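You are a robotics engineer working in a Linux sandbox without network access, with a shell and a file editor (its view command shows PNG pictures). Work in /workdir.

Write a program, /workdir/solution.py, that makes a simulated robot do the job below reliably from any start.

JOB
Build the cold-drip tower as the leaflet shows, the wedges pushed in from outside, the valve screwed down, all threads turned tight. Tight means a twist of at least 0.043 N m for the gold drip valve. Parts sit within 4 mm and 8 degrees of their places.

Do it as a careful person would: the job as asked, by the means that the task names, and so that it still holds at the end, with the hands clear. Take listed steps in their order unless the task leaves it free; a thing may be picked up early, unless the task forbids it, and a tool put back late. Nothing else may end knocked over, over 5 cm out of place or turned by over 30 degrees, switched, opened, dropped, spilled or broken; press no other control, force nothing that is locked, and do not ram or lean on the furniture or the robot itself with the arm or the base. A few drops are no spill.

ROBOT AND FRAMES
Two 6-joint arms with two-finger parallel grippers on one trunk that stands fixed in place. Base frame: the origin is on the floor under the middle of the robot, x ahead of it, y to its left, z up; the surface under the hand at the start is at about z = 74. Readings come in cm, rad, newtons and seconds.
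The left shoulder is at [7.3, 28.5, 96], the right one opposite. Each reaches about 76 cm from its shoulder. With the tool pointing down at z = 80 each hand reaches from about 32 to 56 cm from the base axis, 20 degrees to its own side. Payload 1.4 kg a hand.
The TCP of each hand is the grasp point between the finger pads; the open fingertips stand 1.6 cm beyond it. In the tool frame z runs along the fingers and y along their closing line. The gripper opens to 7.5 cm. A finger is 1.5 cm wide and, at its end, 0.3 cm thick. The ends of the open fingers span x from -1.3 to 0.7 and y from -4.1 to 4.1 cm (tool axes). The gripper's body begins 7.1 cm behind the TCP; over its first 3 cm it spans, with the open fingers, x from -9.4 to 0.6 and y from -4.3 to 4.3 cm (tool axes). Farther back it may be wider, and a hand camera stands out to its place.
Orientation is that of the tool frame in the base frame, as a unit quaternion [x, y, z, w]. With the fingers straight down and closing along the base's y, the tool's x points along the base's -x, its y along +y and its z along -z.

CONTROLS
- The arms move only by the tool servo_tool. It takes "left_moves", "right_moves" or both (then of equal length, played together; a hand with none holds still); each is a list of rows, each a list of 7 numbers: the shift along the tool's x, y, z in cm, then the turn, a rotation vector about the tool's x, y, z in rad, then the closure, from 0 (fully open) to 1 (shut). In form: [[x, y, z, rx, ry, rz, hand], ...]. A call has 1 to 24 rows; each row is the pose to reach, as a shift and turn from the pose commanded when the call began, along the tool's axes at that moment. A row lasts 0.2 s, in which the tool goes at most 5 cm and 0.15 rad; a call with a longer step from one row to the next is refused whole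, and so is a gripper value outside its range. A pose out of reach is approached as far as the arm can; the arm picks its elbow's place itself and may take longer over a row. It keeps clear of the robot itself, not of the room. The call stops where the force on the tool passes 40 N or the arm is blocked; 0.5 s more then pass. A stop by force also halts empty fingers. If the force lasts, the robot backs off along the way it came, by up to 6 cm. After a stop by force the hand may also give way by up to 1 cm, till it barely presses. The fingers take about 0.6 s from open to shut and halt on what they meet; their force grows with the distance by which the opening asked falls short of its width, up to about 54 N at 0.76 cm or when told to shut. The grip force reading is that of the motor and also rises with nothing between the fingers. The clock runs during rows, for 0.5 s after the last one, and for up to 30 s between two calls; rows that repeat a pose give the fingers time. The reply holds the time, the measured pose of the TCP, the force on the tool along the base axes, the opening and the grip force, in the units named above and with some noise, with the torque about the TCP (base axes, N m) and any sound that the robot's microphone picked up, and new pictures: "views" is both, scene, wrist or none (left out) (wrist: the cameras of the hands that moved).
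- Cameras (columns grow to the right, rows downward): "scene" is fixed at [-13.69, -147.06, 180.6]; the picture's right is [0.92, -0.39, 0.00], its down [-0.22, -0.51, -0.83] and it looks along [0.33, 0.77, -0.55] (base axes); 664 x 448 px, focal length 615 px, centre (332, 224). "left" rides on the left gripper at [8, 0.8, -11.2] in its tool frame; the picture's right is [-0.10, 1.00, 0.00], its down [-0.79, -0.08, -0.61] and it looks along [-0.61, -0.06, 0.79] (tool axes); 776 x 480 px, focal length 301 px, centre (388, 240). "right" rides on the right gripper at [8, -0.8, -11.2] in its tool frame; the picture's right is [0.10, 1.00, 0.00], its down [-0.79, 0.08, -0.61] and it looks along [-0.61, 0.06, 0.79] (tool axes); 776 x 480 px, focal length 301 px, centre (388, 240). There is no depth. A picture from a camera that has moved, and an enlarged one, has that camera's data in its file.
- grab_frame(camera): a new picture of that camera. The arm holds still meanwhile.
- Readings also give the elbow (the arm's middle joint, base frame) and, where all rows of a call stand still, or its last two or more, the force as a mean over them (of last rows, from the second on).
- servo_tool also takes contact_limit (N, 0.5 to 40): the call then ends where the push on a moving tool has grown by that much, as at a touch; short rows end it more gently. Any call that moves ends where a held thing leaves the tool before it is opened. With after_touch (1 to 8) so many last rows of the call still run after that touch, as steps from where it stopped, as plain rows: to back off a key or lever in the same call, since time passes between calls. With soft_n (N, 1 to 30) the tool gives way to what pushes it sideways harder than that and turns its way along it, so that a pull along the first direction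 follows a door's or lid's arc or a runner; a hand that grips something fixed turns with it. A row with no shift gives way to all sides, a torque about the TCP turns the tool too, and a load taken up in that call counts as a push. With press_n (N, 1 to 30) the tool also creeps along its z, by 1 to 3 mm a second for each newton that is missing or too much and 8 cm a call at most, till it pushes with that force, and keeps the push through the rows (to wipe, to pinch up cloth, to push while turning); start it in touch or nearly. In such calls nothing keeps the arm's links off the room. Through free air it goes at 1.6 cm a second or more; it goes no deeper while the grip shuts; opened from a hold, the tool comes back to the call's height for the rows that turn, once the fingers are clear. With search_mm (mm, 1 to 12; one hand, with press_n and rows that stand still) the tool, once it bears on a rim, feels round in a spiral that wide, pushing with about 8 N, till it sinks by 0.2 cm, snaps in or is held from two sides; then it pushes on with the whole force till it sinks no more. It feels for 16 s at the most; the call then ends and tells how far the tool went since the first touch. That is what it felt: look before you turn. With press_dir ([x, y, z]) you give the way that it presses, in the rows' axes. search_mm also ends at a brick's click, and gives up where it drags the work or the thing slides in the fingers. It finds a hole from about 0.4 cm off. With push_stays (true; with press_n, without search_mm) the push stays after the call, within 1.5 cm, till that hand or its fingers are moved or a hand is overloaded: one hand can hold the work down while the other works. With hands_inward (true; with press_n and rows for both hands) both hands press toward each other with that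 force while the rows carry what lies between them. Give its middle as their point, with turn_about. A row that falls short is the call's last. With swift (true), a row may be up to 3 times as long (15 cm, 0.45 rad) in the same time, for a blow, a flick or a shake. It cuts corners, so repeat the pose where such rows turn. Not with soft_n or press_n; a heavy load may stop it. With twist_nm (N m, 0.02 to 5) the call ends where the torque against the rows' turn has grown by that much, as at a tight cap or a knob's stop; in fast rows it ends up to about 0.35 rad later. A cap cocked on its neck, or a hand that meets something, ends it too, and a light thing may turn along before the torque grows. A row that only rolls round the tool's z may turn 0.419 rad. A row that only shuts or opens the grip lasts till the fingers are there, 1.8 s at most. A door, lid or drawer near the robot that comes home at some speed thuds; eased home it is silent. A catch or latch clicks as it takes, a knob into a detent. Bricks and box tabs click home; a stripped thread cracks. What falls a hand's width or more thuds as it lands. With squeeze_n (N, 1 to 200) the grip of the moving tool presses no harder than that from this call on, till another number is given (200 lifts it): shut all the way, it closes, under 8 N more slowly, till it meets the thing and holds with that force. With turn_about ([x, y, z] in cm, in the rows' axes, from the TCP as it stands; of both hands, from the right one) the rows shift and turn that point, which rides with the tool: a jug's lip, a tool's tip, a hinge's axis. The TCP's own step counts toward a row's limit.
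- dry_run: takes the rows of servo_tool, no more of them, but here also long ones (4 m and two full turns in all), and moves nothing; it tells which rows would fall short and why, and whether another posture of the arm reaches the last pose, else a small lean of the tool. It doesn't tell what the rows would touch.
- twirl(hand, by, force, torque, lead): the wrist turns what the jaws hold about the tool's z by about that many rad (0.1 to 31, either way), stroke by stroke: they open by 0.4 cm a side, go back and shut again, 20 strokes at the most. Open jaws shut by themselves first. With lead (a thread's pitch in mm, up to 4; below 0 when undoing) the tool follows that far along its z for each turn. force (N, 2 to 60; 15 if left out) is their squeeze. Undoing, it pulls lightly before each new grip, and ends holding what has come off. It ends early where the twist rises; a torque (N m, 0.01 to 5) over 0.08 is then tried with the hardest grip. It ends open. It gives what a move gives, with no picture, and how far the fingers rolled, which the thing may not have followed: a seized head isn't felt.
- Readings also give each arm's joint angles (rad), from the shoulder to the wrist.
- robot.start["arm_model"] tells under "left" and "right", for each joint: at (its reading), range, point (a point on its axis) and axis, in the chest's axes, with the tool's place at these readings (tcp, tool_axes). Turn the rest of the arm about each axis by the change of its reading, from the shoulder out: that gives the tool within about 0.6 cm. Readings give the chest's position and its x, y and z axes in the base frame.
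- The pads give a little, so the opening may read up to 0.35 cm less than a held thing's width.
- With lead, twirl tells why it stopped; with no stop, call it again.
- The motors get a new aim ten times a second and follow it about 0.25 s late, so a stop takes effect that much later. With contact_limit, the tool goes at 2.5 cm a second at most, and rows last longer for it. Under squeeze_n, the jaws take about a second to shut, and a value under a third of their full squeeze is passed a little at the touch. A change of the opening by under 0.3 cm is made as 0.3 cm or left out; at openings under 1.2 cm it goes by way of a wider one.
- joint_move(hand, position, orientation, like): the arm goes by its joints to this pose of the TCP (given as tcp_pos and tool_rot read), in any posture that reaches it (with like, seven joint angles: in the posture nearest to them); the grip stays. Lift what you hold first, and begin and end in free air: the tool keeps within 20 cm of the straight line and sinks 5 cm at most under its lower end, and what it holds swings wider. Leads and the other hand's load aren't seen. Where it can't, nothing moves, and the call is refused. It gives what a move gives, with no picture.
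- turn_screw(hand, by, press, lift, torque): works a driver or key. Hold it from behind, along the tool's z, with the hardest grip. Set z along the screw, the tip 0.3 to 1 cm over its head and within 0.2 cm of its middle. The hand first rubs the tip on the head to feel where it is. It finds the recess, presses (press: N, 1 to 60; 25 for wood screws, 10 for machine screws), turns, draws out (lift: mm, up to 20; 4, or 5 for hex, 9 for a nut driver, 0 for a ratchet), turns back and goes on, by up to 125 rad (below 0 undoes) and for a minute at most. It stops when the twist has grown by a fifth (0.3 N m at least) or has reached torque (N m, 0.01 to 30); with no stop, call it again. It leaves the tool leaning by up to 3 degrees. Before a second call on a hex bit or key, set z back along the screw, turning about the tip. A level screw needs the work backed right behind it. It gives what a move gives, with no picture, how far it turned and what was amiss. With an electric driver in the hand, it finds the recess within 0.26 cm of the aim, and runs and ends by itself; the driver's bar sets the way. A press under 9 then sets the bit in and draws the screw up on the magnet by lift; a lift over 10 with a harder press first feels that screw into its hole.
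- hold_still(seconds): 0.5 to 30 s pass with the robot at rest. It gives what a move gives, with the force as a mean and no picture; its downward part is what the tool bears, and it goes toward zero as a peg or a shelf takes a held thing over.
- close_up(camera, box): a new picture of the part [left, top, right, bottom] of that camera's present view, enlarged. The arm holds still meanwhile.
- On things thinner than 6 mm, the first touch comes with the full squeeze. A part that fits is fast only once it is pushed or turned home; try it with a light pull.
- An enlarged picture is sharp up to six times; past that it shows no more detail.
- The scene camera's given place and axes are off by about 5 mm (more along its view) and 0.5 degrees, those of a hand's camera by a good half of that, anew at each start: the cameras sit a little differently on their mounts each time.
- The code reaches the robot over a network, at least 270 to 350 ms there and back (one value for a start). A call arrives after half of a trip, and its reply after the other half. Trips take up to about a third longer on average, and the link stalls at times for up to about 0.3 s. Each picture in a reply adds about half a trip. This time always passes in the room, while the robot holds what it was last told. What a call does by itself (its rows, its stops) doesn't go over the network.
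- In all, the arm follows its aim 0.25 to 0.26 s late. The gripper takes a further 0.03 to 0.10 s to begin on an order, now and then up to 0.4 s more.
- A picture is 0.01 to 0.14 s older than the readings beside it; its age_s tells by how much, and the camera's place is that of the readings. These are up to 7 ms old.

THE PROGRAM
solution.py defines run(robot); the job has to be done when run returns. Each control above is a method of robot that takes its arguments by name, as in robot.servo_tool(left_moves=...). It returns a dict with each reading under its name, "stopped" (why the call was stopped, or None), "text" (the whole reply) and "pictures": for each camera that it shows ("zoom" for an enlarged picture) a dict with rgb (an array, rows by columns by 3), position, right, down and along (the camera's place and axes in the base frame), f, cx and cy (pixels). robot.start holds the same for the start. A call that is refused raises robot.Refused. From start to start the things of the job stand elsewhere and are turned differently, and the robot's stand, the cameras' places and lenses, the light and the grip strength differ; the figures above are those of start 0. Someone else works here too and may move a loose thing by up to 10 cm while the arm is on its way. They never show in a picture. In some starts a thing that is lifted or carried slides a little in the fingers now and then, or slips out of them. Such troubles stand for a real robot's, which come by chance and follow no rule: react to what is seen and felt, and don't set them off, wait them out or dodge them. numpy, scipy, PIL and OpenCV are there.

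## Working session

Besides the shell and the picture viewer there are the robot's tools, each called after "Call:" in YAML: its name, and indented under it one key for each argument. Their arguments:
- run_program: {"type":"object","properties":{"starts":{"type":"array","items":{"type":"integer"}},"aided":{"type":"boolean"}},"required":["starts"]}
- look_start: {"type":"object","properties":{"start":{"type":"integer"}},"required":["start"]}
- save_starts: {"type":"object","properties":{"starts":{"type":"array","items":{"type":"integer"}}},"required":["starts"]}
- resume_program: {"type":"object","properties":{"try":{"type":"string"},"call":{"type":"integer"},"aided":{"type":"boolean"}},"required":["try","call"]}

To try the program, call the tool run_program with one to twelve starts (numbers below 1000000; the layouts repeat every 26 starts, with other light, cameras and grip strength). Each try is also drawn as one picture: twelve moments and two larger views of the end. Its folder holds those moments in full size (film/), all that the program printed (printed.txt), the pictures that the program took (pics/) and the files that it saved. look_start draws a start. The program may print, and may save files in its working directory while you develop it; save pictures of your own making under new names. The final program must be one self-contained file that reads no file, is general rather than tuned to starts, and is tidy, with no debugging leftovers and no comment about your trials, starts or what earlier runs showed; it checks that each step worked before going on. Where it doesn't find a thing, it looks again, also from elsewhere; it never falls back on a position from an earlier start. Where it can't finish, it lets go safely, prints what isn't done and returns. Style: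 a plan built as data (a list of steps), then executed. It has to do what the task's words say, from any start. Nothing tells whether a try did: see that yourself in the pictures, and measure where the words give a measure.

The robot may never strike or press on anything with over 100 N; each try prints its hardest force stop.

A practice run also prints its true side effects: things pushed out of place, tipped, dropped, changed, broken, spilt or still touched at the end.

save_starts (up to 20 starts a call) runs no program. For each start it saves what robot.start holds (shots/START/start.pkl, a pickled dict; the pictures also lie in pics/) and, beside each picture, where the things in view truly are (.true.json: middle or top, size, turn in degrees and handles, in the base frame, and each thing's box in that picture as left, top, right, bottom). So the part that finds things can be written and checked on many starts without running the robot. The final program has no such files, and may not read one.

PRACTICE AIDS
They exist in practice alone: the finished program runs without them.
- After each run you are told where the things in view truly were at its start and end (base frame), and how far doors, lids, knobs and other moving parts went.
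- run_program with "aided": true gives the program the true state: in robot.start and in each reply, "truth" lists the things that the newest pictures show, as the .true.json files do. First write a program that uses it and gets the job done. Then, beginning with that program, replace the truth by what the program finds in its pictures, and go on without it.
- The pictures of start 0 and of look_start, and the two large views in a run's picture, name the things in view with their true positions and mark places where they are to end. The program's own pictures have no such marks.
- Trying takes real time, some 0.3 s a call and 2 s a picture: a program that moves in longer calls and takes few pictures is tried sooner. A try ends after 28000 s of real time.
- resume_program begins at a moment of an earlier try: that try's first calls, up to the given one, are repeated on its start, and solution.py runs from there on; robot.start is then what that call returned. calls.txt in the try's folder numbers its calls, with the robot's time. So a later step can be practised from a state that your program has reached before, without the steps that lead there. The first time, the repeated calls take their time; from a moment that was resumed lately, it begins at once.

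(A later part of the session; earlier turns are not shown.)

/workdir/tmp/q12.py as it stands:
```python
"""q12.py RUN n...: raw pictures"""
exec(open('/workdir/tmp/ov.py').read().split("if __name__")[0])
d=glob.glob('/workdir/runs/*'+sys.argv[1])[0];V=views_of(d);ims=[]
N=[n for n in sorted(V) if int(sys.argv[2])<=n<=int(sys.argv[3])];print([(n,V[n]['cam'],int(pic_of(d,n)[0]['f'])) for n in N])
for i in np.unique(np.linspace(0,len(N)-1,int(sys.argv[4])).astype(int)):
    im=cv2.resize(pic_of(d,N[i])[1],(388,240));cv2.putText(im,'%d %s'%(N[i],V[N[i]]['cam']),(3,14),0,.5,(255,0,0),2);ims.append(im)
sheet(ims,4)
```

Call:
run_program:
  starts: [3,8,9,10,11,14,16,17,18,19]

```text
start 3: the program ran to its end; ended at 2294 s after 1341 calls; force stops 0; side effects: none; picture: runs/035_start3/film.png
truly, at the start (base frame, cm): walnut tower base middle [41.9, -13.9, 75.0], turned 87.0 degrees; walnut upright middle [55.2, 17.3, 86.3], turned -90.0 degrees; bamboo wedge middle [27.0, -11.3, 74.9], turned -16.0 degrees; walnut upright middle [55.3, 8.3, 86.3], turned -90.0 degrees; bamboo wedge middle [53.8, -17.5, 74.9], turned 14.0 degrees; short walnut shelf middle [24.7, 7.0, 75.8], turned -120.0 degrees; long walnut shelf middle [36.7, 16.1, 75.7], turned -82.0 degrees; gold drip dish middle [29.7, -39.2, 74.7], turned -103.0 degrees; small glass carafe middle [24.0, -59.0, 77.1], turned 49.0 degrees; white carafe collar middle [46.7, -62.6, 74.9], turned 111.0 degrees; short brewing glass middle [35.8, -48.7, 76.6], turned 93.0 degrees; steel tea basket middle [24.5, -24.6, 76.3], turned 177.0 degrees; white drip spreader middle [59.1, -44.5, 75.0], turned -30.0 degrees; tall blue water glass middle [60.3, -57.7, 77.7], turned -112.0 degrees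; round walnut lid middle [47.5, -37.1, 74.8], turned -54.0 degrees; gold drip valve middle [55.4, -30.4, 74.8], turned -136.0 degrees
truly, at the end (base frame, cm): walnut tower base middle [32.5, -7.7, 75.0], turned 20.0 degrees; walnut upright middle [25.7, -10.1, 86.3], turned -159.0 degrees; bamboo wedge middle [25.4, -10.3, 97.1], turned -159.0 degrees; walnut upright middle [39.3, -5.2, 86.3], turned -160.0 degrees; bamboo wedge middle [39.8, -5.1, 97.1], turned 19.0 degrees; short walnut shelf middle [32.5, -7.7, 86.2], turned 20.0 degrees; long walnut shelf middle [32.5, -7.7, 95.6], turned -160.0 degrees; short brewing glass middle [32.5, -7.6, 86.9], turned -37.0 degrees; steel tea basket middle [32.5, -7.7, 88.1], turned 152.0 degrees; white drip spreader middle [32.5, -7.8, 90.8], turned 21.0 degrees; tall blue water glass middle [32.4, -7.7, 97.4], turned 155.0 degrees; round walnut lid middle [32.4, -7.6, 101.3], turned -165.0 degrees; gold drip valve middle [32.4, -7.7, 99.6], turned 120.0 degrees; beech valve rest middle [48.6, -54.0, 78.1], turned -90.0 degrees; beech pourer rest middle [38.6, 76.5, 75.1], turned -90.0 degrees

start 8: the program ran to its end; ended at 2628 s after 1804 calls; force stops 0; side effects: none; picture: runs/035_start8/film.png
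truly, at the start (base frame, cm): walnut tower base middle [59.7, 5.9, 75.0], turned -119.0 degrees; walnut upright middle [71.8, 41.2, 86.3], turned -90.0 degrees; bamboo wedge middle [42.3, 5.8, 74.9], turned -161.0 degrees; walnut upright middle [71.7, 32.2, 86.3], turned -90.0 degrees; bamboo wedge middle [41.3, -28.8, 74.9], turned 81.0 degrees; short walnut shelf middle [35.2, 30.5, 75.8], turned 101.0 degrees; long walnut shelf middle [47.4, 33.6, 75.8], turned 80.0 degrees; gold drip dish middle [35.5, -4.9, 74.7], turned -180.0 degrees; small glass carafe middle [38.8, -44.9, 77.1], turned -132.0 degrees; white carafe collar middle [49.8, -27.9, 74.9], turned -25.0 degrees; short brewing glass middle [32.5, -29.2, 76.6], turned 22.0 degrees; steel tea basket middle [59.8, -17.0, 76.3], turned 162.0 degrees; white drip spreader middle [50.3, -39.1, 75.0], turned 116.0 degrees; tall blue water glass middle [50.4, -48.6, 77.7], turned -66.0 degrees; round walnut lid middle [68.0, -12.2, 74.8], turned -97.0 degrees; gold drip valve middle [45.7, -9.4, 74.8], turned 147.0 degrees
truly, at the end (base frame, cm): walnut tower base middle [41.0, 1.7, 75.0], turned -160.0 degrees; walnut upright middle [47.8, 4.2, 86.3], turned -161.0 degrees; bamboo wedge middle [33.8, -0.8, 97.1], turned -162.0 degrees; walnut upright middle [34.2, -0.7, 86.3], turned -160.0 degrees; bamboo wedge middle [48.2, 4.3, 97.1], turned 19.0 degrees; short walnut shelf middle [41.0, 1.8, 86.2], turned -160.0 degrees; long walnut shelf middle [41.0, 1.8, 95.6], turned 20.0 degrees; short brewing glass middle [40.9, 1.8, 86.9], turned 101.0 degrees; steel tea basket middle [41.0, 1.8, 88.1], turned 166.0 degrees; white drip spreader middle [40.9, 1.8, 90.8], turned -164.0 degrees; tall blue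 water glass middle [41.1, 1.8, 97.4], turned -133.0 degrees; round walnut lid middle [41.2, 1.7, 101.3], turned 167.0 degrees; gold drip valve middle [41.1, 1.8, 99.6], turned 111.0 degrees; beech shelf rest middle [41.3, 32.9, 74.6], turned -91.0 degrees
dish: the dish is not where it was
dish: the brewing glass has been moved
long shelf: the long shelf does not go into its place

start 9: the program ran to its end; ended at 2090 s after 1397 calls; force stops 0; side effects: none; picture: runs/035_start9/film.png
truly, at the start (base frame, cm): walnut tower base middle [31.9, 5.2, 75.0], turned -167.0 degrees; walnut upright middle [46.0, 38.3, 86.3], turned -81.0 degrees; walnut upright middle [47.4, 29.4, 86.3], turned -81.0 degrees; bamboo wedge middle [28.1, -5.3, 74.9], turned 7.0 degrees; short walnut shelf middle [24.5, 27.9, 75.8], turned -98.0 degrees; long walnut shelf middle [33.4, 26.7, 75.8], turned -98.0 degrees; gold drip dish middle [22.5, -20.3, 74.7], turned -19.0 degrees; small glass carafe middle [40.2, -31.1, 77.1], turned -129.0 degrees; white carafe collar middle [30.9, -11.1, 74.9], turned -155.0 degrees; short brewing glass middle [51.3, -15.9, 76.6], turned -56.0 degrees; steel tea basket middle [54.8, -29.2, 76.3], turned 26.0 degrees; white drip spreader middle [42.5, -8.3, 75.0], turned 176.0 degrees; tall blue water glass middle [35.0, -49.7, 77.7], turned -6.0 degrees; round walnut lid middle [32.6, -22.8, 74.8], turned -84.0 degrees; gold drip valve middle [21.9, -43.1, 74.8], turned 178.0 degrees; beech shelf rest middle [29.0, 27.3, 74.6], turned -98.0 degrees
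truly, at the end (base frame, cm): walnut tower base middle [32.0, 5.5, 75.0], turned -167.0 degrees; walnut upright middle [25.0, 4.0, 86.3], turned -167.0 degrees; walnut upright middle [39.0, 7.1, 86.3], turned -167.0 degrees; bamboo wedge middle [24.6, 3.8, 97.1], turned -167.0 degrees; short walnut shelf middle [32.0, 5.5, 86.2], turned -167.0 degrees; long walnut shelf middle [32.0, 5.5, 95.6], turned -168.0 degrees; gold drip dish middle [32.1, 5.4, 76.2], turned -140.0 degrees; small glass carafe middle [32.0, 5.5, 79.0], turned 41.0 degrees; short brewing glass middle [32.0, 5.7, 86.9], turned -117.0 degrees; steel tea basket middle [32.0, 5.7, 88.1], turned 39.0 degrees; white drip spreader middle [32.1, 5.7, 90.8], turned 114.0 degrees; tall blue water glass middle [35.0, -49.7, 77.7], turned -6.0 degrees; round walnut lid middle [32.6, -22.8, 74.8], turned -84.0 degrees; gold drip valve middle [21.9, -43.1, 74.8], turned 178.0 degrees; beech shelf rest middle [29.0, 27.3, 74.6], turned -98.0 degrees; beech valve rest middle [43.6, -39.0, 78.1], turned -90.0 degrees
first upright: the wedge has been moved
collar: the collar does not go into its place
brewing glass: the blue glass has been moved
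second wedge: no hand can bring the wedge to its place
second wedge: no hand can bring the wedge to its place
second wedge: no hand can bring the wedge to its place
second wedge: no hand can bring the wedge to its place
second wedge: no hand can bring the wedge to its place
Not done: second wedge, press the second wedge home, blue glass, lid, valve, screw the valve down, see to the first wedge, see to the second wedge

start 10: the program ran to its end; ended at 2429 s after 1415 calls; force stops 0; side effects: none; picture: runs/035_start10/film.png
truly, at the start (base frame, cm): walnut tower base middle [44.1, -8.9, 75.0], turned 152.0 degrees; walnut upright middle [51.6, 21.8, 86.3], turned -83.0 degrees; bamboo wedge middle [26.5, -9.2, 74.9], turned 177.0 degrees; walnut upright middle [52.7, 12.8, 86.3], turned -83.0 degrees; bamboo wedge middle [51.7, -26.2, 74.9], turned 39.0 degrees; short walnut shelf middle [23.7, 9.7, 75.6], turned -110.0 degrees; long walnut shelf middle [38.4, 20.7, 75.4], turned -114.0 degrees; gold drip dish middle [36.7, -40.2, 74.7], turned -45.0 degrees; small glass carafe middle [20.6, -46.3, 77.1], turned -168.0 degrees; white carafe collar middle [52.2, -64.7, 74.9], turned -100.0 degrees; short brewing glass middle [44.8, -30.0, 76.6], turned -89.0 degrees; steel tea basket middle [58.7, -44.1, 76.3], turned -2.0 degrees; white drip spreader middle [40.5, -49.6, 75.0], turned -157.0 degrees; tall blue water glass middle [28.4, -26.9, 77.7], turned 106.0 degrees; round walnut lid middle [32.5, -59.1, 74.8], turned 170.0 degrees; gold drip valve middle [54.4, -34.0, 74.8], turned -105.0 degrees
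truly, at the end (base frame, cm): walnut tower base middle [32.2, -8.8, 75.0], turned 50.0 degrees; walnut upright middle [27.6, -14.3, 86.3], turned -130.0 degrees; bamboo wedge middle [27.3, -14.6, 97.1], turned -130.0 degrees; walnut upright middle [36.8, -3.3, 86.3], turned -130.0 degrees; bamboo wedge middle [37.3, -2.7, 97.1], turned 48.0 degrees; short walnut shelf middle [32.2, -8.8, 86.2], turned -130.0 degrees; long walnut shelf middle [32.2, -8.8, 95.6], turned -130.0 degrees; tall blue water glass middle [32.3, -8.7, 97.4], turned -53.0 degrees; round walnut lid middle [32.2, -8.7, 101.3], turned 88.0 degrees; gold drip valve middle [32.3, -8.7, 99.6], turned 76.0 degrees; beech valve rest middle [48.6, -54.0, 78.1], turned -90.0 degrees; beech pourer rest middle [38.6, 76.5, 75.1], turned -90.0 degrees

start 11: the program ran to its end; ended at 2603 s after 1558 calls; force stops 0; side effects: none; picture: runs/035_start11/film.png
truly, at the start (base frame, cm): walnut tower base middle [61.3, -2.2, 75.0], turned -88.0 degrees; walnut upright middle [57.6, 31.3, 86.3], turned -82.0 degrees; bamboo wedge middle [30.7, -7.1, 74.9], turned 131.0 degrees; walnut upright middle [58.8, 22.4, 86.3], turned -82.0 degrees; bamboo wedge middle [54.5, -33.7, 74.9], turned -75.0 degrees; short walnut shelf middle [34.1, 18.6, 75.6], turned -115.0 degrees; long walnut shelf middle [47.6, 20.0, 75.8], turned -90.0 degrees; gold drip dish middle [43.3, -27.7, 74.7], turned -107.0 degrees; small glass carafe middle [60.9, -52.8, 77.1], turned -131.0 degrees; white carafe collar middle [39.0, -52.6, 74.9], turned 70.0 degrees; short brewing glass middle [56.5, -25.8, 76.6], turned -138.0 degrees; steel tea basket middle [48.6, -12.1, 76.3], turned -150.0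 degrees; white drip spreader middle [48.2, -44.3, 75.0], turned 13.0 degrees; tall blue water glass middle [67.3, -42.7, 77.7], turned 46.0 degrees; round walnut lid middle [80.0, -28.3, 74.8], turned -97.0 degrees; gold drip valve middle [29.7, -41.3, 74.8], turned -148.0 degrees
truly, at the end (base frame, cm): walnut tower base middle [37.1, -5.7, 75.0], turned -120.0 degrees; walnut upright middle [33.5, -11.9, 86.3], turned -120.0 degrees; bamboo wedge middle [40.9, 0.9, 97.1], turned 59.0 degrees; walnut upright middle [40.7, 0.5, 86.3], turned -121.0 degrees; bamboo wedge middle [33.3, -12.4, 97.1], turned -118.0 degrees; short walnut shelf middle [37.1, -5.7, 86.2], turned -120.0 degrees; long walnut shelf middle [37.1, -5.7, 95.6], turned 60.0 degrees; gold drip dish middle [37.0, -5.8, 76.2], turned -47.0 degrees; short brewing glass middle [37.0, -5.7, 86.9], turned 112.0 degrees; steel tea basket middle [37.1, -5.6, 88.1], turned -135.0 degrees; white drip spreader middle [37.1, -5.6, 90.8], turned 72.0 degrees; tall blue water glass middle [37.0, -5.6, 97.4], turned -12.0 degrees; round walnut lid middle [37.0, -5.7, 101.3], turned 175.0 degrees; gold drip valve middle [37.0, -5.6, 99.6], turned 100.0 degrees
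draw in what is out of reach: the fingers do not get to the lid
first wedge: the wedge has been moved
lid: no hand can bring the lid to its place

start 14: the program ran to its end; ended at 2142 s after 1355 calls; force stops 0; side effects: none; picture: runs/035_start14/film.png
truly, at the start (base frame, cm): walnut tower base middle [55.0, 5.9, 75.0], turned 77.0 degrees; walnut upright middle [56.7, 34.1, 86.3], turned -103.0 degrees; bamboo wedge middle [28.7, 7.5, 74.9], turned 102.0 degrees; walnut upright middle [54.8, 25.3, 86.3], turned -103.0 degrees; bamboo wedge middle [36.4, 9.4, 74.9], turned -82.0 degrees; short walnut shelf middle [28.6, 30.4, 75.8], turned -94.0 degrees; long walnut shelf middle [40.9, 29.6, 75.8], turned -85.0 degrees; gold drip dish middle [35.4, 1.2, 74.7], turned 5.0 degrees; small glass carafe middle [52.2, -28.5, 77.1], turned 71.0 degrees; white carafe collar middle [74.2, -27.9, 74.9], turned -34.0 degrees; short brewing glass middle [63.4, -23.8, 76.6], turned -174.0 degrees; steel tea basket middle [61.3, -34.2, 76.3], turned 82.0 degrees; white drip spreader middle [29.5, -22.5, 75.0], turned -107.0 degrees; tall blue water glass middle [45.2, -20.1, 77.7], turned 3.0 degrees; round walnut lid middle [41.7, -7.7, 74.8], turned -13.0 degrees; gold drip valve middle [25.8, -40.2, 74.8], turned -179.0 degrees
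truly, at the end (base frame, cm): walnut tower base middle [33.7, -9.0, 75.0], turned 0.0 degrees; walnut upright middle [40.9, -8.9, 86.3], turned 180.0 degrees; bamboo wedge middle [41.3, -8.9, 97.1], turned 0.0 degrees; walnut upright middle [26.5, -8.9, 86.3], turned 180.0 degrees; bamboo wedge middle [26.1, -8.9, 97.1], turned 180.0 degrees; short walnut shelf middle [33.6, -9.0, 86.2], turned 180.0 degrees; long walnut shelf middle [33.7, -8.9, 95.6], turned 0.0 degrees; short brewing glass middle [33.7, -9.0, 86.9], turned -113.0 degrees; steel tea basket middle [33.8, -8.9, 88.1], turned 81.0 degrees; white drip spreader middle [33.9, -8.8, 90.8], turned -167.0 degrees; tall blue water glass middle [33.6, -8.9, 97.4], turned -97.0 degrees; round walnut lid middle [33.6, -8.9, 101.3], turned -128.0 degrees; gold drip valve middle [33.6, -8.9, 99.6], turned 120.0 degrees; beech shelf rest middle [36.4, 29.2, 74.6], turned -85.0 degrees; beech valve rest middle [53.6, -39.0, 78.1], turned -90.0 degrees
blue glass: the valve has been moved
screw the valve down: the valve is not to be seen
screw the valve down: the valve is not to be seen
screw the valve down: the valve is not to be seen

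start 16: the program ran to its end; ended at 2108 s after 1278 calls; force stops 0; side effects: none; picture: runs/035_start16/film.png
truly, at the start (base frame, cm): walnut tower base middle [43.2, -8.2, 75.0], turned 32.0 degrees; walnut upright middle [56.3, 17.0, 86.3], turned -92.0 degrees; bamboo wedge middle [27.3, -6.5, 74.9], turned 108.0 degrees; walnut upright middle [56.0, 8.0, 86.3], turned -92.0 degrees; bamboo wedge middle [59.3, -24.3, 74.9], turned 124.0 degrees; short walnut shelf middle [30.6, 15.6, 75.5], turned -103.0 degrees; long walnut shelf middle [44.1, 21.2, 75.8], turned -77.0 degrees; gold drip dish middle [28.5, -51.9, 74.7], turned -28.0 degrees; small glass carafe middle [25.8, -26.3, 77.1], turned -159.0 degrees; white carafe collar middle [51.3, -52.3, 74.9], turned 46.0 degrees; short brewing glass middle [37.5, -24.9, 76.6], turned 133.0 degrees; steel tea basket middle [48.0, -24.7, 76.3], turned 14.0 degrees; white drip spreader middle [37.6, -38.5, 75.0], turned 30.0 degrees; tall blue water glass middle [63.9, -36.2, 77.7], turned -59.0 degrees; round walnut lid middle [59.9, -2.6, 74.8], turned 12.0 degrees; gold drip valve middle [49.7, -37.6, 75.3], turned 60.0 degrees
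truly, at the end (base frame, cm): walnut tower base middle [35.7, -7.0, 75.0], turned 80.0 degrees; walnut upright middle [34.4, -14.1, 86.3], turned -100.0 degrees; bamboo wedge middle [37.1, 0.6, 97.1], turned 79.0 degrees; walnut upright middle [36.9, 0.1, 86.3], turned -101.0 degrees; bamboo wedge middle [34.3, -14.6, 97.1], turned -102.0 degrees; short walnut shelf middle [35.7, -7.0, 86.2], turned -100.0 degrees; long walnut shelf middle [35.7, -7.0, 95.6], turned -100.0 degrees; gold drip dish middle [35.6, -7.1, 76.2], turned -67.0 degrees; small glass carafe middle [35.5, -7.1, 79.0], turned -109.0 degrees; short brewing glass middle [35.7, -7.0, 86.9], turned 108.0 degrees; steel tea basket middle [35.7, -6.9, 88.1], turned 79.0 degrees; white drip spreader middle [35.6, -6.9, 90.8], turned 169.0 degrees; tall blue water glass middle [35.6, -7.1, 97.4], turned -152.0 degrees; round walnut lid middle [35.6, -7.1, 101.3], turned -113.0 degrees; gold drip valve middle [35.6, -7.1, 99.6], turned 147.0 degrees; beech valve rest middle [53.5, -43.1, 78.1], turned -122.0 degrees

start 17: the program ran to its end; ended at 2277 s after 1481 calls; force stops 0; side effects: none; picture: runs/035_start17/film.png
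truly, at the start (base frame, cm): walnut tower base middle [38.7, -11.0, 75.0], turned -172.0 degrees; walnut upright middle [63.3, 31.7, 86.3], turned -96.0 degrees; bamboo wedge middle [35.9, 11.4, 74.9], turned 154.0 degrees; walnut upright middle [62.4, 22.8, 86.3], turned -96.0 degrees; bamboo wedge middle [44.4, 8.4, 74.9], turned -69.0 degrees; short walnut shelf middle [24.8, 7.2, 75.3], turned -107.0 degrees; long walnut shelf middle [45.3, 30.8, 74.6], turned 131.0 degrees; gold drip dish middle [39.1, -40.6, 74.7], turned -78.0 degrees; small glass carafe middle [29.1, -41.0, 77.1], turned 160.0 degrees; white carafe collar middle [65.3, -42.8, 74.9], turned -134.0 degrees; short brewing glass middle [29.4, -25.4, 76.6], turned 59.0 degrees; steel tea basket middle [53.4, -24.6, 76.3], turned -50.0 degrees; white drip spreader middle [40.1, -51.3, 75.0], turned 27.0 degrees; tall blue water glass middle [43.8, -24.7, 77.7], turned -155.0 degrees; round walnut lid middle [58.0, -52.1, 74.8], turned -137.0 degrees; gold drip valve middle [38.3, -32.7, 74.8], turned -141.0 degrees
truly, at the end (base frame, cm): walnut tower base middle [34.4, -5.7, 75.0], turned 91.0 degrees; walnut upright middle [34.3, 1.6, 86.3], turned -90.0 degrees; bamboo wedge middle [34.3, 2.0, 97.1], turned 90.0 degrees; walnut upright middle [34.4, -12.8, 86.3], turned -89.0 degrees; bamboo wedge middle [34.4, -13.3, 97.1], turned -90.0 degrees; short walnut shelf middle [34.3, -5.6, 86.2], turned -89.0 degrees; long walnut shelf middle [34.3, -5.6, 95.6], turned 90.0 degrees; white carafe collar middle [34.4, -5.8, 82.1], turned -121.0 degrees; short brewing glass middle [34.4, -5.6, 86.9], turned 58.0 degrees; steel tea basket middle [34.4, -5.6, 88.1], turned 40.0 degrees; white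 drip spreader middle [34.4, -5.6, 90.8], turned 148.0 degrees; tall blue water glass middle [34.2, -5.6, 97.4], turned 87.0 degrees; round walnut lid middle [34.2, -5.7, 101.3], turned 162.0 degrees; gold drip valve middle [34.2, -5.6, 99.6], turned 84.0 degrees; beech valve rest middle [48.6, -44.0, 78.1], turned -90.0 degrees; beech shelf rest middle [33.1, 20.0, 74.6], turned -90.0 degrees
carafe: the carafe is not where it was

start 18: the program ran to its end; ended at 2264 s after 1426 calls; force stops 0; side effects: none; picture: runs/035_start18/film.png
truly, at the start (base frame, cm): walnut tower base middle [44.0, -19.4, 75.0], turned -173.0 degrees; walnut upright middle [61.3, 26.4, 86.3], turned -114.0 degrees; bamboo wedge middle [36.4, -4.7, 74.9], turned -13.0 degrees; walnut upright middle [57.6, 18.2, 86.3], turned -114.0 degrees; bamboo wedge middle [43.0, -8.3, 74.9], turned -112.0 degrees; short walnut shelf middle [25.4, 18.5, 75.8], turned -108.0 degrees; long walnut shelf middle [44.4, 24.2, 75.3], turned -108.0 degrees; gold drip dish middle [47.3, -34.3, 74.7], turned -43.0 degrees; small glass carafe middle [37.4, -34.3, 77.1], turned -152.0 degrees; white carafe collar middle [26.3, -35.1, 74.9], turned 59.0 degrees; short brewing glass middle [54.8, -7.1, 76.6], turned 134.0 degrees; steel tea basket middle [24.5, -49.1, 76.3], turned -62.0 degrees; white drip spreader middle [64.6, -46.5, 75.0], turned 8.0 degrees; tall blue water glass middle [56.9, -34.9, 77.7], turned -1.0 degrees; round walnut lid middle [43.8, -61.1, 74.8], turned 68.0 degrees; gold drip valve middle [56.7, -56.3, 74.8], turned 21.0 degrees
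truly, at the end (base frame, cm): walnut tower base middle [32.6, -5.5, 75.0], turned -110.0 degrees; walnut upright middle [35.0, 1.3, 86.3], turned -111.0 degrees; bamboo wedge middle [35.1, 1.7, 97.1], turned 69.0 degrees; walnut upright middle [30.1, -12.3, 86.3], turned -110.0 degrees; bamboo wedge middle [30.0, -12.7, 97.1], turned -109.0 degrees; short walnut shelf middle [32.6, -5.5, 86.2], turned -110.0 degrees; long walnut shelf middle [32.6, -5.5, 95.6], turned 70.0 degrees; gold drip dish middle [32.5, -5.6, 76.2], turned -153.0 degrees; small glass carafe middle [32.5, -5.6, 79.0], turned 98.0 degrees; short brewing glass middle [32.6, -5.5, 86.9], turned 20.0 degrees; steel tea basket middle [32.6, -5.5, 88.1], turned 112.0 degrees; white drip spreader middle [32.6, -5.5, 90.8], turned 18.0 degrees; tall blue water glass middle [32.4, -5.5, 97.4], turned -83.0 degrees; round walnut lid middle [32.5, -5.6, 101.3], turned 60.0 degrees; gold drip valve middle [32.4, -5.5, 99.6], turned 52.0 degrees; beech valve rest middle [51.4, -49.7, 78.1], turned -95.0 degrees
set the base: the collar has been moved
short shelf: the right arm was stopped: stopped in row 6 (right hand): the held thing left the tool; the commanded pose is now the measured one
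short shelf: the fingers do not get to the short shelf
long shelf: the long shelf is not where it was

start 19: the program ran to its end; ended at 2186 s after 1398 calls; force stops 0; side effects: none; picture: runs/035_start19/film.png
truly, at the start (base frame, cm): walnut tower base middle [42.8, -2.0, 75.0], turned 157.0 degrees; walnut upright middle [60.7, 32.6, 86.3], turned -123.0 degrees; bamboo wedge middle [41.9, -18.6, 74.9], turned -171.0 degrees; walnut upright middle [55.9, 25.0, 86.3], turned -123.0 degrees; bamboo wedge middle [21.9, -12.3, 74.9], turned -25.0 degrees; short walnut shelf middle [22.4, 5.8, 74.6], turned -83.0 degrees; long walnut shelf middle [42.3, 29.6, 75.7], turned 72.0 degrees; gold drip dish middle [35.2, -58.0, 74.7], turned 0.0 degrees; small glass carafe middle [35.2, -46.7, 77.1], turned -107.0 degrees; white carafe collar middle [51.4, -53.9, 74.9], turned -130.0 degrees; short brewing glass middle [36.3, -24.9, 76.6], turned 108.0 degrees; steel tea basket middle [60.6, -40.4, 76.3], turned 81.0 degrees; white drip spreader middle [38.5, -38.8, 75.0], turned -160.0 degrees; tall blue water glass middle [51.3, -21.6, 77.7], turned 53.0 degrees; round walnut lid middle [50.8, -34.4, 74.8], turned 166.0 degrees; gold drip valve middle [28.3, -33.1, 74.8], turned -126.0 degrees
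truly, at the end (base frame, cm): walnut tower base middle [35.7, 1.6, 75.0], turned 69.0 degrees; walnut upright middle [38.3, 8.4, 86.3], turned -111.0 degrees; bamboo wedge middle [33.0, -5.5, 97.1], turned -113.0 degrees; walnut upright middle [33.2, -5.1, 86.3], turned -111.0 degrees; bamboo wedge middle [38.5, 8.8, 97.1], turned 69.0 degrees; short walnut shelf middle [35.8, 1.7, 86.2], turned -111.0 degrees; long walnut shelf middle [35.7, 1.7, 95.6], turned -111.0 degrees; gold drip dish middle [35.7, 1.5, 76.2], turned 116.0 degrees; small glass carafe middle [35.6, 1.4, 79.0], turned -25.0 degrees; white carafe collar middle [35.5, 1.4, 82.1], turned 167.0 degrees; short brewing glass middle [35.7, 1.6, 86.9], turned 163.0 degrees; steel tea basket middle [35.7, 1.7, 88.1], turned -178.0 degrees; white drip spreader middle [35.7, 1.6, 90.8], turned -132.0 degrees; tall blue water glass middle [35.7, 1.8, 97.4], turned -107.0 degrees; round walnut lid middle [35.7, 1.8, 101.3], turned 23.0 degrees; gold drip valve middle [35.7, 1.8, 99.6], turned 16.0 degrees
```

```bash
cd /workdir
cp -r src tmp/src_035; for s in 3 8 9 10 11 14 16 17 18 19; do echo "== $s"; grep -E "TROUBLE|ERROR|DRAG|dragged|!!" runs/035_start$s/log.txt | cut -c1-150; done
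```

```text
== 3
== 8
 354  538.0 TROUBLE the dish is not where it was
 404  605.3 TROUBLE the brewing glass has been moved
1172 1598.8 TROUBLE the long shelf does not go into its place
== 9
 194  234.5 DRAG wedge left [17.88  9.7  74.89] tool z [-0.66 -0.38 -0.64] shift [4.95 4.95 0.  ]
 218  286.5   dragged to [18.02  9.74 74.89] -67.9
 218  286.5 DRAG wedge left [18.02  9.74 74.89] tool z [-0.66 -0.38 -0.64] shift [4.95 4.95 0.  ]
 241  331.1   dragged to [18.05  9.72 74.89] -68.28
 241  331.1 DRAG wedge left [18.05  9.72 74.89] tool z [-0.66 -0.38 -0.64] shift [4.95 4.95 0.  ]
 264  375.8   dragged to [17.5   9.59 74.89] -70.22
 295  459.0 TROUBLE the wedge has been moved
 869 1270.7 TROUBLE the collar does not go into its place
1019 1485.3 TROUBLE the blue glass has been moved
1384 2044.1 TROUBLE no hand can bring the wedge to its place
1387 2054.5 TROUBLE no hand can bring the wedge to its place
1390 2064.6 TROUBLE no hand can bring the wedge to its place
1391 2069.6 TROUBLE no hand can bring the wedge to its place
1391 2069.6 TROUBLE no hand can bring the wedge to its place
== 10
== 11
 100  107.7 DRAG lid right [ 79.95 -28.44  74.87] tool z [ 0.84 -0.22 -0.5 ] shift [-9.66 -2.59  0.  ]
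 109  122.0 TROUBLE the fingers do not get to the lid
 113  133.6 DRAG lid right [ 75.81 -25.77  74.83] tool z [ 0.84  0.22 -0.5 ] shift [-9.66 -2.59  0.  ]
 139  183.4   dragged to [ 74.58 -25.5   74.88] 0.01
 139  183.4 DRAG lid right [ 74.58 -25.5   74.88] tool z [ 0.74 -0.2  -0.64] shift [-8.66 -5.    0.  ]
 162  231.2   dragged to [ 74.72 -25.4   74.87] -0.14
 162  231.2 DRAG lid right [ 74.72 -25.4   74.87] tool z [ 0.74 -0.2  -0.64] shift [-8.66 -5.    0.  ]
 184  276.1   dragged to [ 74.98 -25.5   74.88] -0.18
 921 1471.3 TROUBLE the wedge has been moved
1186 1872.7 DRAG lid right [ 74.94 -25.51  74.86] tool z [ 0.77  0.   -0.64] shift [-7.  0.  0.]
1210 1929.5   dragged to [ 74.35 -25.79  74.87] -0.53
1210 1929.5 DRAG lid right [ 74.35 -25.79  74.87] tool z [ 0.77  0.   -0.64] shift [-7.  0.  0.]
1230 1973.0   dragged to [ 73.97 -25.78  74.87] -0.55
1230 1973.0 DRAG lid right [ 73.97 -25.78  74.87] tool z [ 0.77  0.   -0.64] shift [-7.  0.  0.]
1251 2018.8   dragged to [ 74.01 -25.67  74.87] -0.54
1251 2018.8 TROUBLE no hand can bring the lid to its place
1254 2028.0 DRAG lid right [ 74.01 -25.67  74.87] tool z [ 0.77  0.   -0.64] shift [-7.  0.  0.]
1274 2066.4   dragged to [ 73.72 -25.7   74.87] -0.57
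== 14
 974 1485.2 TROUBLE the valve has been moved
1163 1758.1 TROUBLE the valve is not to be seen
1178 1780.4 TROUBLE the valve is not to be seen
1193 1802.7 TROUBLE the valve is not to be seen
== 16
== 17
 454  636.6 TROUBLE the carafe is not where it was
== 18
 218  295.6 TROUBLE the collar has been moved
 554  831.0 !! servo_tool stopped in row 6 (right hand): the held thing left the tool; the commanded pose is now the measured one None
 555  832.0 TROUBLE the right arm was stopped: stopped in row 6 (right hand): the held thing left the tool; the commanded pose is now the measured one
 575  861.4 TROUBLE the fingers do not get to the short shelf
 844 1274.3 TROUBLE the long shelf is not where it was
== 19
```

View /workdir/runs/035_start9/film.png

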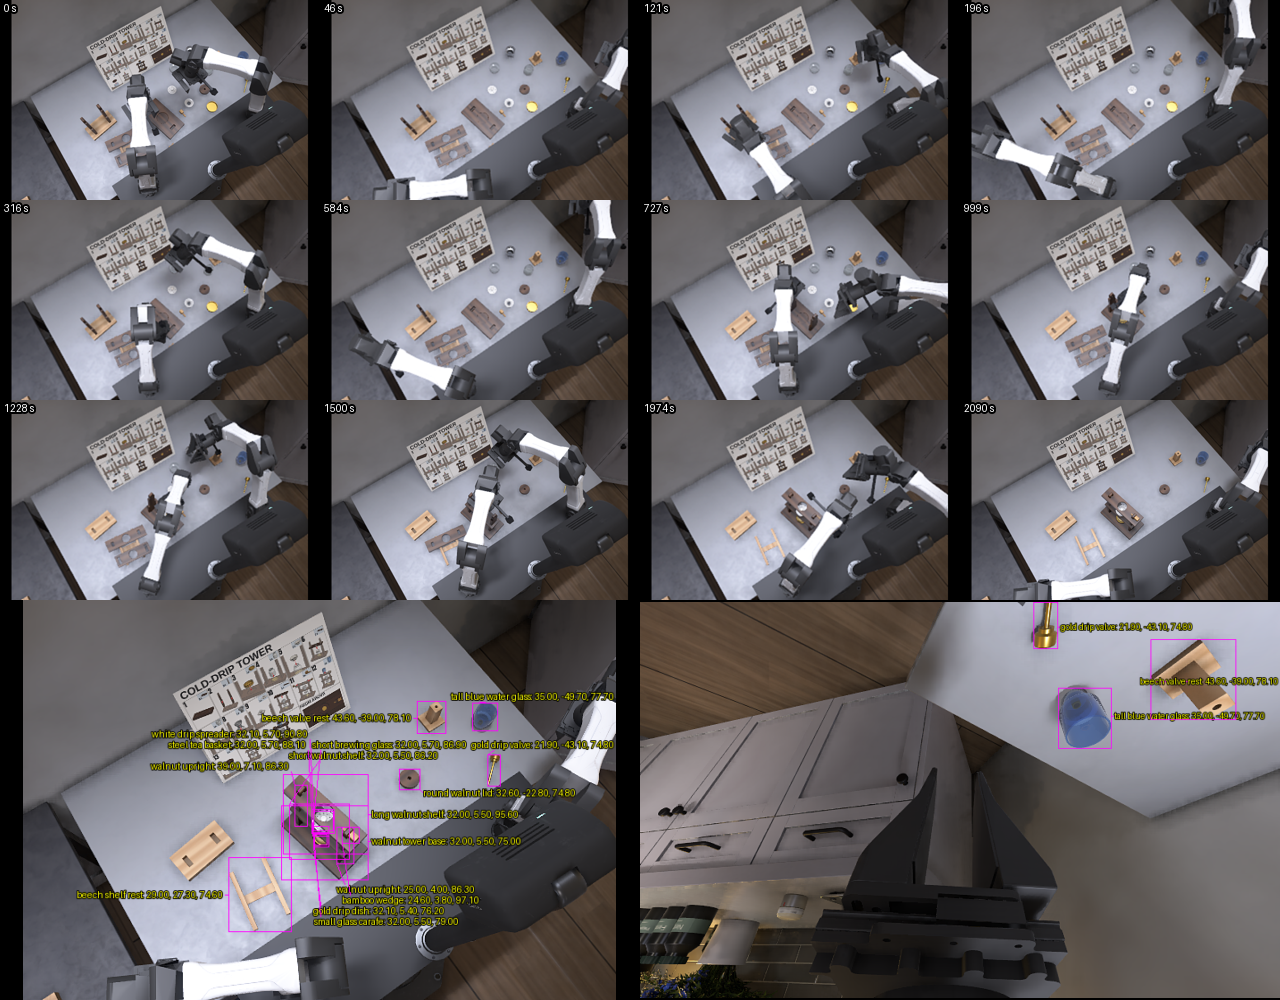

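```bash
cd /workdir && cat > tmp/q13.py <<'E'
"""q13.py RUN side n0 n1: calls with force and tool place"""
import pickle,numpy as np,sys,glob
np.set_printoptions(suppress=True,precision=2,linewidth=200)
f=open(glob.glob('/workdir/runs/*'+sys.argv[1])[0]+'/obs.pkl','rb');s=sys.argv[2]
while True:
    try: r=pickle.load(f)
    except Exception: break
    if r[0]=='call' and int(sys.argv[3])<=r[1]<=int(sys.argv[4]):
        d=r[4];P=r[6][s=='right'];print(r[1],r[2][:5],np.round(d['time'],1),'F',d[s+'_force'],'tip',(P[:3,3]+1.6*P[:3,2]).round(2),'x',P[:3,0].round(1),'w',d[s+'_width'])
E
sed -n '/ 100  107.7 DRAG/,/ 184  276.1/p' runs/035_start11/log.txt | cut -c1-130 | head -24; python3 tmp/q13.py 035_start11 right 105 109; echo; python3 tmp/q13.py 035_start11 right 128 136;  echo; python3 tmp/q13.py 035_start11 right 152 159; echo; python3 tmp/q13.py 035_start9 left 208 215; python3 tmp/q12.py 035_start11 100 140 12
```

```text
 100  107.7 DRAG lid right [ 79.95 -28.44  74.87] tool z [ 0.84 -0.22 -0.5 ] shift [-9.66 -2.59  0.  ]
 109  122.0   steer r tool z5.68 [-42.9  25.4  -2.8] [-8 -8 -7] x8.6 F [-12.2, 0.4, 4.0] w 0.0 s88 l:dis99 l:wed92 l:sho100 l:wed9
 109  122.0 TROUBLE the fingers do not get to the lid
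 113  133.6 DRAG lid right [ 75.81 -25.77  74.83] tool z [ 0.84  0.22 -0.5 ] shift [-9.66 -2.59  0.  ]
 122  149.6   steer r tool z5.49 [-0.7  4.1 -0.9] [4 3 7] x0.8 F [-11.6, -0.1, 3.9] w 0.0  r:wed98 r:sta- r:lid86 r:lid87
 124  153.0   steer r tool z4.02 [ 0.3  1.1 -0.2] [4 7 3] x0.4 F [-13.7, 0.9, 3.7] w 0.0  r:lid87
 126  156.2   steer r tool z2.72 [0.  0.8 1.9] [ 3 -4  4] x1.2 F [-15.7, 0.2, 4.6] w 0.0  r:lid82
 128  159.0   steer r tool z2.76 [ 0.5 -0.6  1.6] [-2 -4 -3] x1.0 F [-11.6, 0.9, 3.7] w 0.0  r:lid84
 139  183.4   dragged to [ 74.58 -25.5   74.88] 0.01
 139  183.4 DRAG lid right [ 74.58 -25.5   74.88] tool z [ 0.74 -0.2  -0.64] shift [-8.66 -5.    0.  ]
 148  202.1   steer r tool z6.64 [ 2.5 -1.2  0.6] [-1  4 -7] x0.5 F [-13.1, -0.9, 0.9] w 0.0  r:lid86 r:sta86 r:lid88 r:lid87
 150  205.5   steer r tool z4.82 [ 1.3 -0.7  0.7] [ 1 -4 -3] x0.5 F [-14.3, -0.3, 2.2] w 0.0  r:lid86
 152  208.7   steer r tool z3.34 [ 0.6 -1.5  1.4] [-1 -3 -7] x0.9 F [-16.5, -1.1, 3.2] w 0.0  r:lid86
 162  231.2   dragged to [ 74.72 -25.4   74.87] -0.14
 162  231.2 DRAG lid right [ 74.72 -25.4   74.87] tool z [ 0.74 -0.2  -0.64] shift [-8.66 -5.    0.  ]
 171  248.9   steer r tool z6.61 [ 4.  -0.7  0.9] [ 4  1 -3] x0.8 F [-13.3, -0.1, 2.8] w 0.0  r:lid84 r:sta86 r:lid87 r:lid89
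 173  252.6   steer r tool z4.79 [0.6 0.  1. ] [ 2 -5 -2] x0.4 F [-14.8, -1.2, 1.9] w 0.0  r:lid87
 175  255.8   steer r tool z3.32 [ 0.5 -0.4  1.6] [ 2 -4 -5] x1.0 F [-16.9, -1.3, 2.2] w 0.0  r:lid84
 184  276.1   dragged to [ 74.98 -25.5   74.88] -0.18
108 servo 122.0 F [-12.2, 0.4, 4.0] tip [ 75.01 -27.08  78.83] x [0.2 1.  0. ] w 0.0

129 servo 161.1 F [-4.0, -0.3, 2.9] tip [ 75.49 -25.57  75.95] x [-0.3  1.   0. ] w 0.0
130 servo 165.5 F [11.3, 0.4, -4.3] tip [ 69.88 -26.51  74.16] x [-0.3  1.   0. ] w 0.0
131 servo 170.0 F [8.4, 0.9, -4.2] tip [ 65.05 -27.89  74.23] x [-0.3  1.   0. ] w 0.0
132 servo 171.6 F [4.7, -0.1, -3.0] tip [ 65.08 -27.92  74.26] x [-0.3  1.   0. ] w 0.0
133 servo 174.4 F [7.9, -0.9, -5.8] tip [ 65.05 -27.92  77.  ] x [-0.3  1.   0. ] w 0.0
134 servo 177.0 F [8.0, -1.0, -4.7] tip [ 61.76 -28.64  78.89] x [-0.3  1.   0. ] w 0.0
135 servo 179.6 F [7.2, 0.2, -4.1] tip [ 58.55 -29.68  81.08] x [-0.3  1.   0. ] w 0.0
136 servo 181.7 F [4.4, 0.0, -5.0] tip [ 58.42 -29.68  81.85] x [-0.3  1.   0. ] w 0.0

153 servo 210.9 F [-2.1, 0.2, 3.1] tip [ 73.72 -25.35  76.2 ] x [-0.3  0.8 -0.5] w 0.0
154 servo 215.3 F [11.6, 2.2, -2.5] tip [ 68.55 -27.1   74.51] x [-0.3  0.8 -0.5] w 0.0
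155 servo 219.8 F [9.4, 1.8, -3.1] tip [ 64.18 -29.45  74.59] x [-0.3  0.8 -0.5] w 0.0
156 servo 221.4 F [4.0, 0.0, -3.1] tip [ 64.14 -29.48  74.48] x [-0.3  0.8 -0.5] w 0.0
157 servo 224.2 F [6.9, 0.8, -3.7] tip [ 63.97 -29.41  77.04] x [-0.3  0.8 -0.5] w 0.0
158 servo 227.5 F [8.9, -1.1, -3.1] tip [ 59.04 -28.3   81.72] x [-0.3  0.8 -0.5] w 0.0
159 servo 229.6 F [-0.3, -1.6, -4.5] tip [ 58.97 -28.28  82.45] x [-0.3  0.8 -0.5] w 0.0

209 servo 267.6 F [1.3, -0.6, 2.5] tip [18.55  8.81 75.25] x [ 0.1  0.8 -0.6] w 0.0
210 servo 271.2 F [-6.3, -0.3, 3.0] tip [21.54 11.45 74.54] x [ 0.1  0.8 -0.5] w 0.0
211 servo 274.9 F [-6.8, -0.6, 3.8] tip [23.79 13.67 74.54] x [ 0.1  0.8 -0.6] w 0.0
212 servo 276.5 F [-3.1, 0.0, 2.3] tip [23.81 13.64 74.58] x [ 0.1  0.8 -0.6] w 0.0
213 servo 279.4 F [0.0, -1.3, -3.1] tip [23.71 13.74 77.28] x [ 0.1  0.8 -0.6] w 0.0
214 servo 282.1 F [0.5, -1.2, -4.2] tip [25.8  15.2  79.41] x [ 0.1  0.8 -0.5] w 0.0
215 servo 284.8 F [2.1, -1.3, -3.7] tip [28.25 16.52 81.95] x [ 0.1  0.8 -0.5] w 0.0
[(103, 'right', 300), (104, 'scene', 1732), (105, 'scene', 1732), (106, 'scene', 1732), (107, 'right', 732), (109, 'right', 678), (117, 'right', 300), (118, 'scene', 1732), (119, 'scene', 1732), (120, 'right', 848), (122, 'right', 693), (124, 'right', 617), (126, 'right', 550), (128, 'right', 552), (138, 'right', 829), (139, 'right', 1084)]
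```

View /workdir/tmp/v.png

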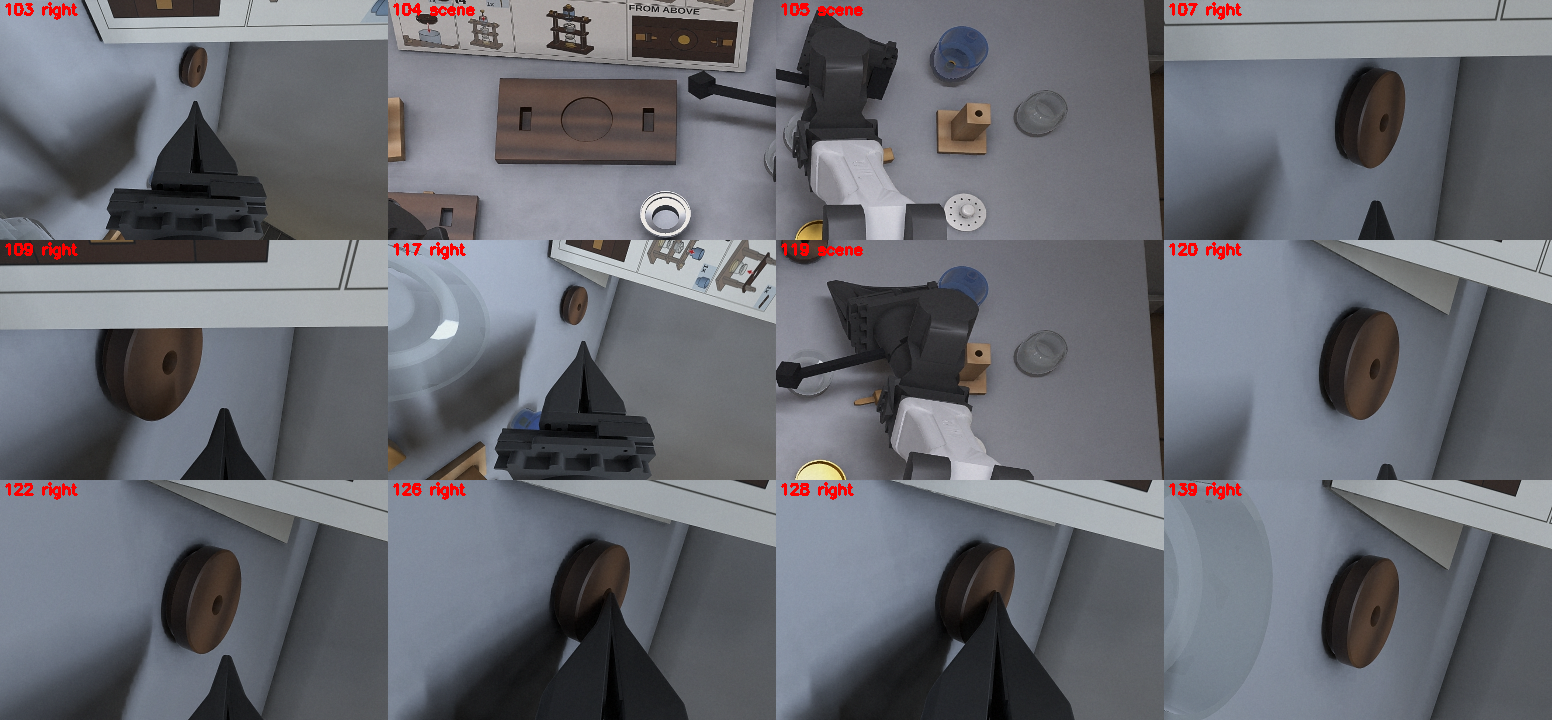

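```bash
cd /workdir && cat tmp/lw.py | cut -c1-200 | head; sed -n '/^def wedge/,/^$/p' src/20_shapes.py; grep -n "def tool_axes" -A6 src/*.py; cat src/15_kinematics.py | sed -n 1,30p; ls runs/032_start3/*.pkl | tail -3; ls runs/035_start9/w* runs/035_start11/w* | head -4
```

```text
exec(open('/workdir/tmp/fake.py').read())
exec(open('/workdir/exp/h.py').read().split("def note")[0])
def records(d):
    out=[];f=open(d+'/obs.pkl','rb')
    while True:
        try: out.append(pickle.load(f))
        except Exception: return out
def truth_of(n): return [(NAMES[t['name']],np.array(t['centre']),t) for t in layout(n%26) if t['name'] in NAMES]
def wedge():
    head, pin, half, high, tip = 2.0, 2.4, 0.34, 0.7, 0.14
    plan = [(0, -half), (pin - 0.64, -half), (pin, -tip), (pin, tip), (pin - 0.64, half), (0, half)]
    lines = box_lines(0.04 - head, -0.02, 0.76, 0.04, 1.77) + [((pin, y, 0), (pin, y, high)) for y in (-tip, tip)]
    for z in (0, high):
        lines += loop([(x, y, z) for x, y in plan])[:-1]
    return Shape([box(0.04 - head, -0.02, 0.76, 0.04, 1.77), box(0, pin - 0.64, half, 0, high), box(0, pin, tip, 0, high)], lines=lines)

src/10_geometry.py:110:def tool_axes(heading, tilt):
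src/10_geometry.py-111-    """Fingers that close level and point down, then tilted toward the heading."""
src/10_geometry.py-112-    return turn(Z * heading) @ turn(-Y * tilt) @ np.diag([-1.0, 1.0, -1.0])


# ---------------------------------------------------------------- kinematics of an arm, from its shoulder

AXES = (2, 1, 1, 1, 0, 2)
LINKS = np.array([(0, 0, 0), (2.01, 0, 0), (0, 0, 26.4), (24.49, 0, 6.0), (0, 0, -7.38), (0, 0, 0)])
FLANGE = pose((-4.405, 0, -16.645), np.diag([-1.0, 1.0, -1.0]))
LOWEST = np.array([-2.5, -1.536, -1.536, -3.107, -1.536, -2.059])
HIGHEST = np.array([2.5, 2.059, 1.483, -0.035, 1.536, 2.059])


def chain(joints):
    """The frames of the six links and the tool, for each row of joint angles."""
    joints = np.reshape(joints, (-1, 6))
    frames = np.tile(np.eye(4), (len(joints), 7, 1, 1))
    frames[:, :6, :3, 3], frames[:, 6] = LINKS, FLANGE
    cosine, sine = np.cos(joints), np.sin(joints)
    for i, axis in enumerate(AXES):
        a, b = (axis + 1) % 3, (axis + 2) % 3
        frames[:, i, a, a] = frames[:, i, b, b] = cosine[:, i]
        frames[:, i, b, a], frames[:, i, a, b] = sine[:, i], -sine[:, i]
    for i in range(1, 7):
        frames[:, i] = frames[:, i - 1] @ frames[:, i]
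    return frames


def joints_for(tools):
    """The joint angles, elbow up, for tool poses; not numbers where a pose is beyond the arm's length."""
    wrist = tools @ inverse(FLANGE)
    bearing = np.arctan2(wrist[..., 1, 3], wrist[..., 0, 3])
runs/032_start3/w_1625_second-wedge_2566.5.pkl
runs/032_start3/w_1628_clear-the-left-hand_2576.2.pkl
runs/032_start3/w_1631_clear-the-right-hand_2584.1.pkl
runs/035_start11/w_0100_look-over-the-table_107.7.pkl
runs/035_start11/w_0185_draw-in-what-is-out-of-reach_278.8.pkl
runs/035_start11/w_0186_choose-the-site_310.1.pkl
runs/035_start11/w_0256_set-the-base_427.1.pkl
```

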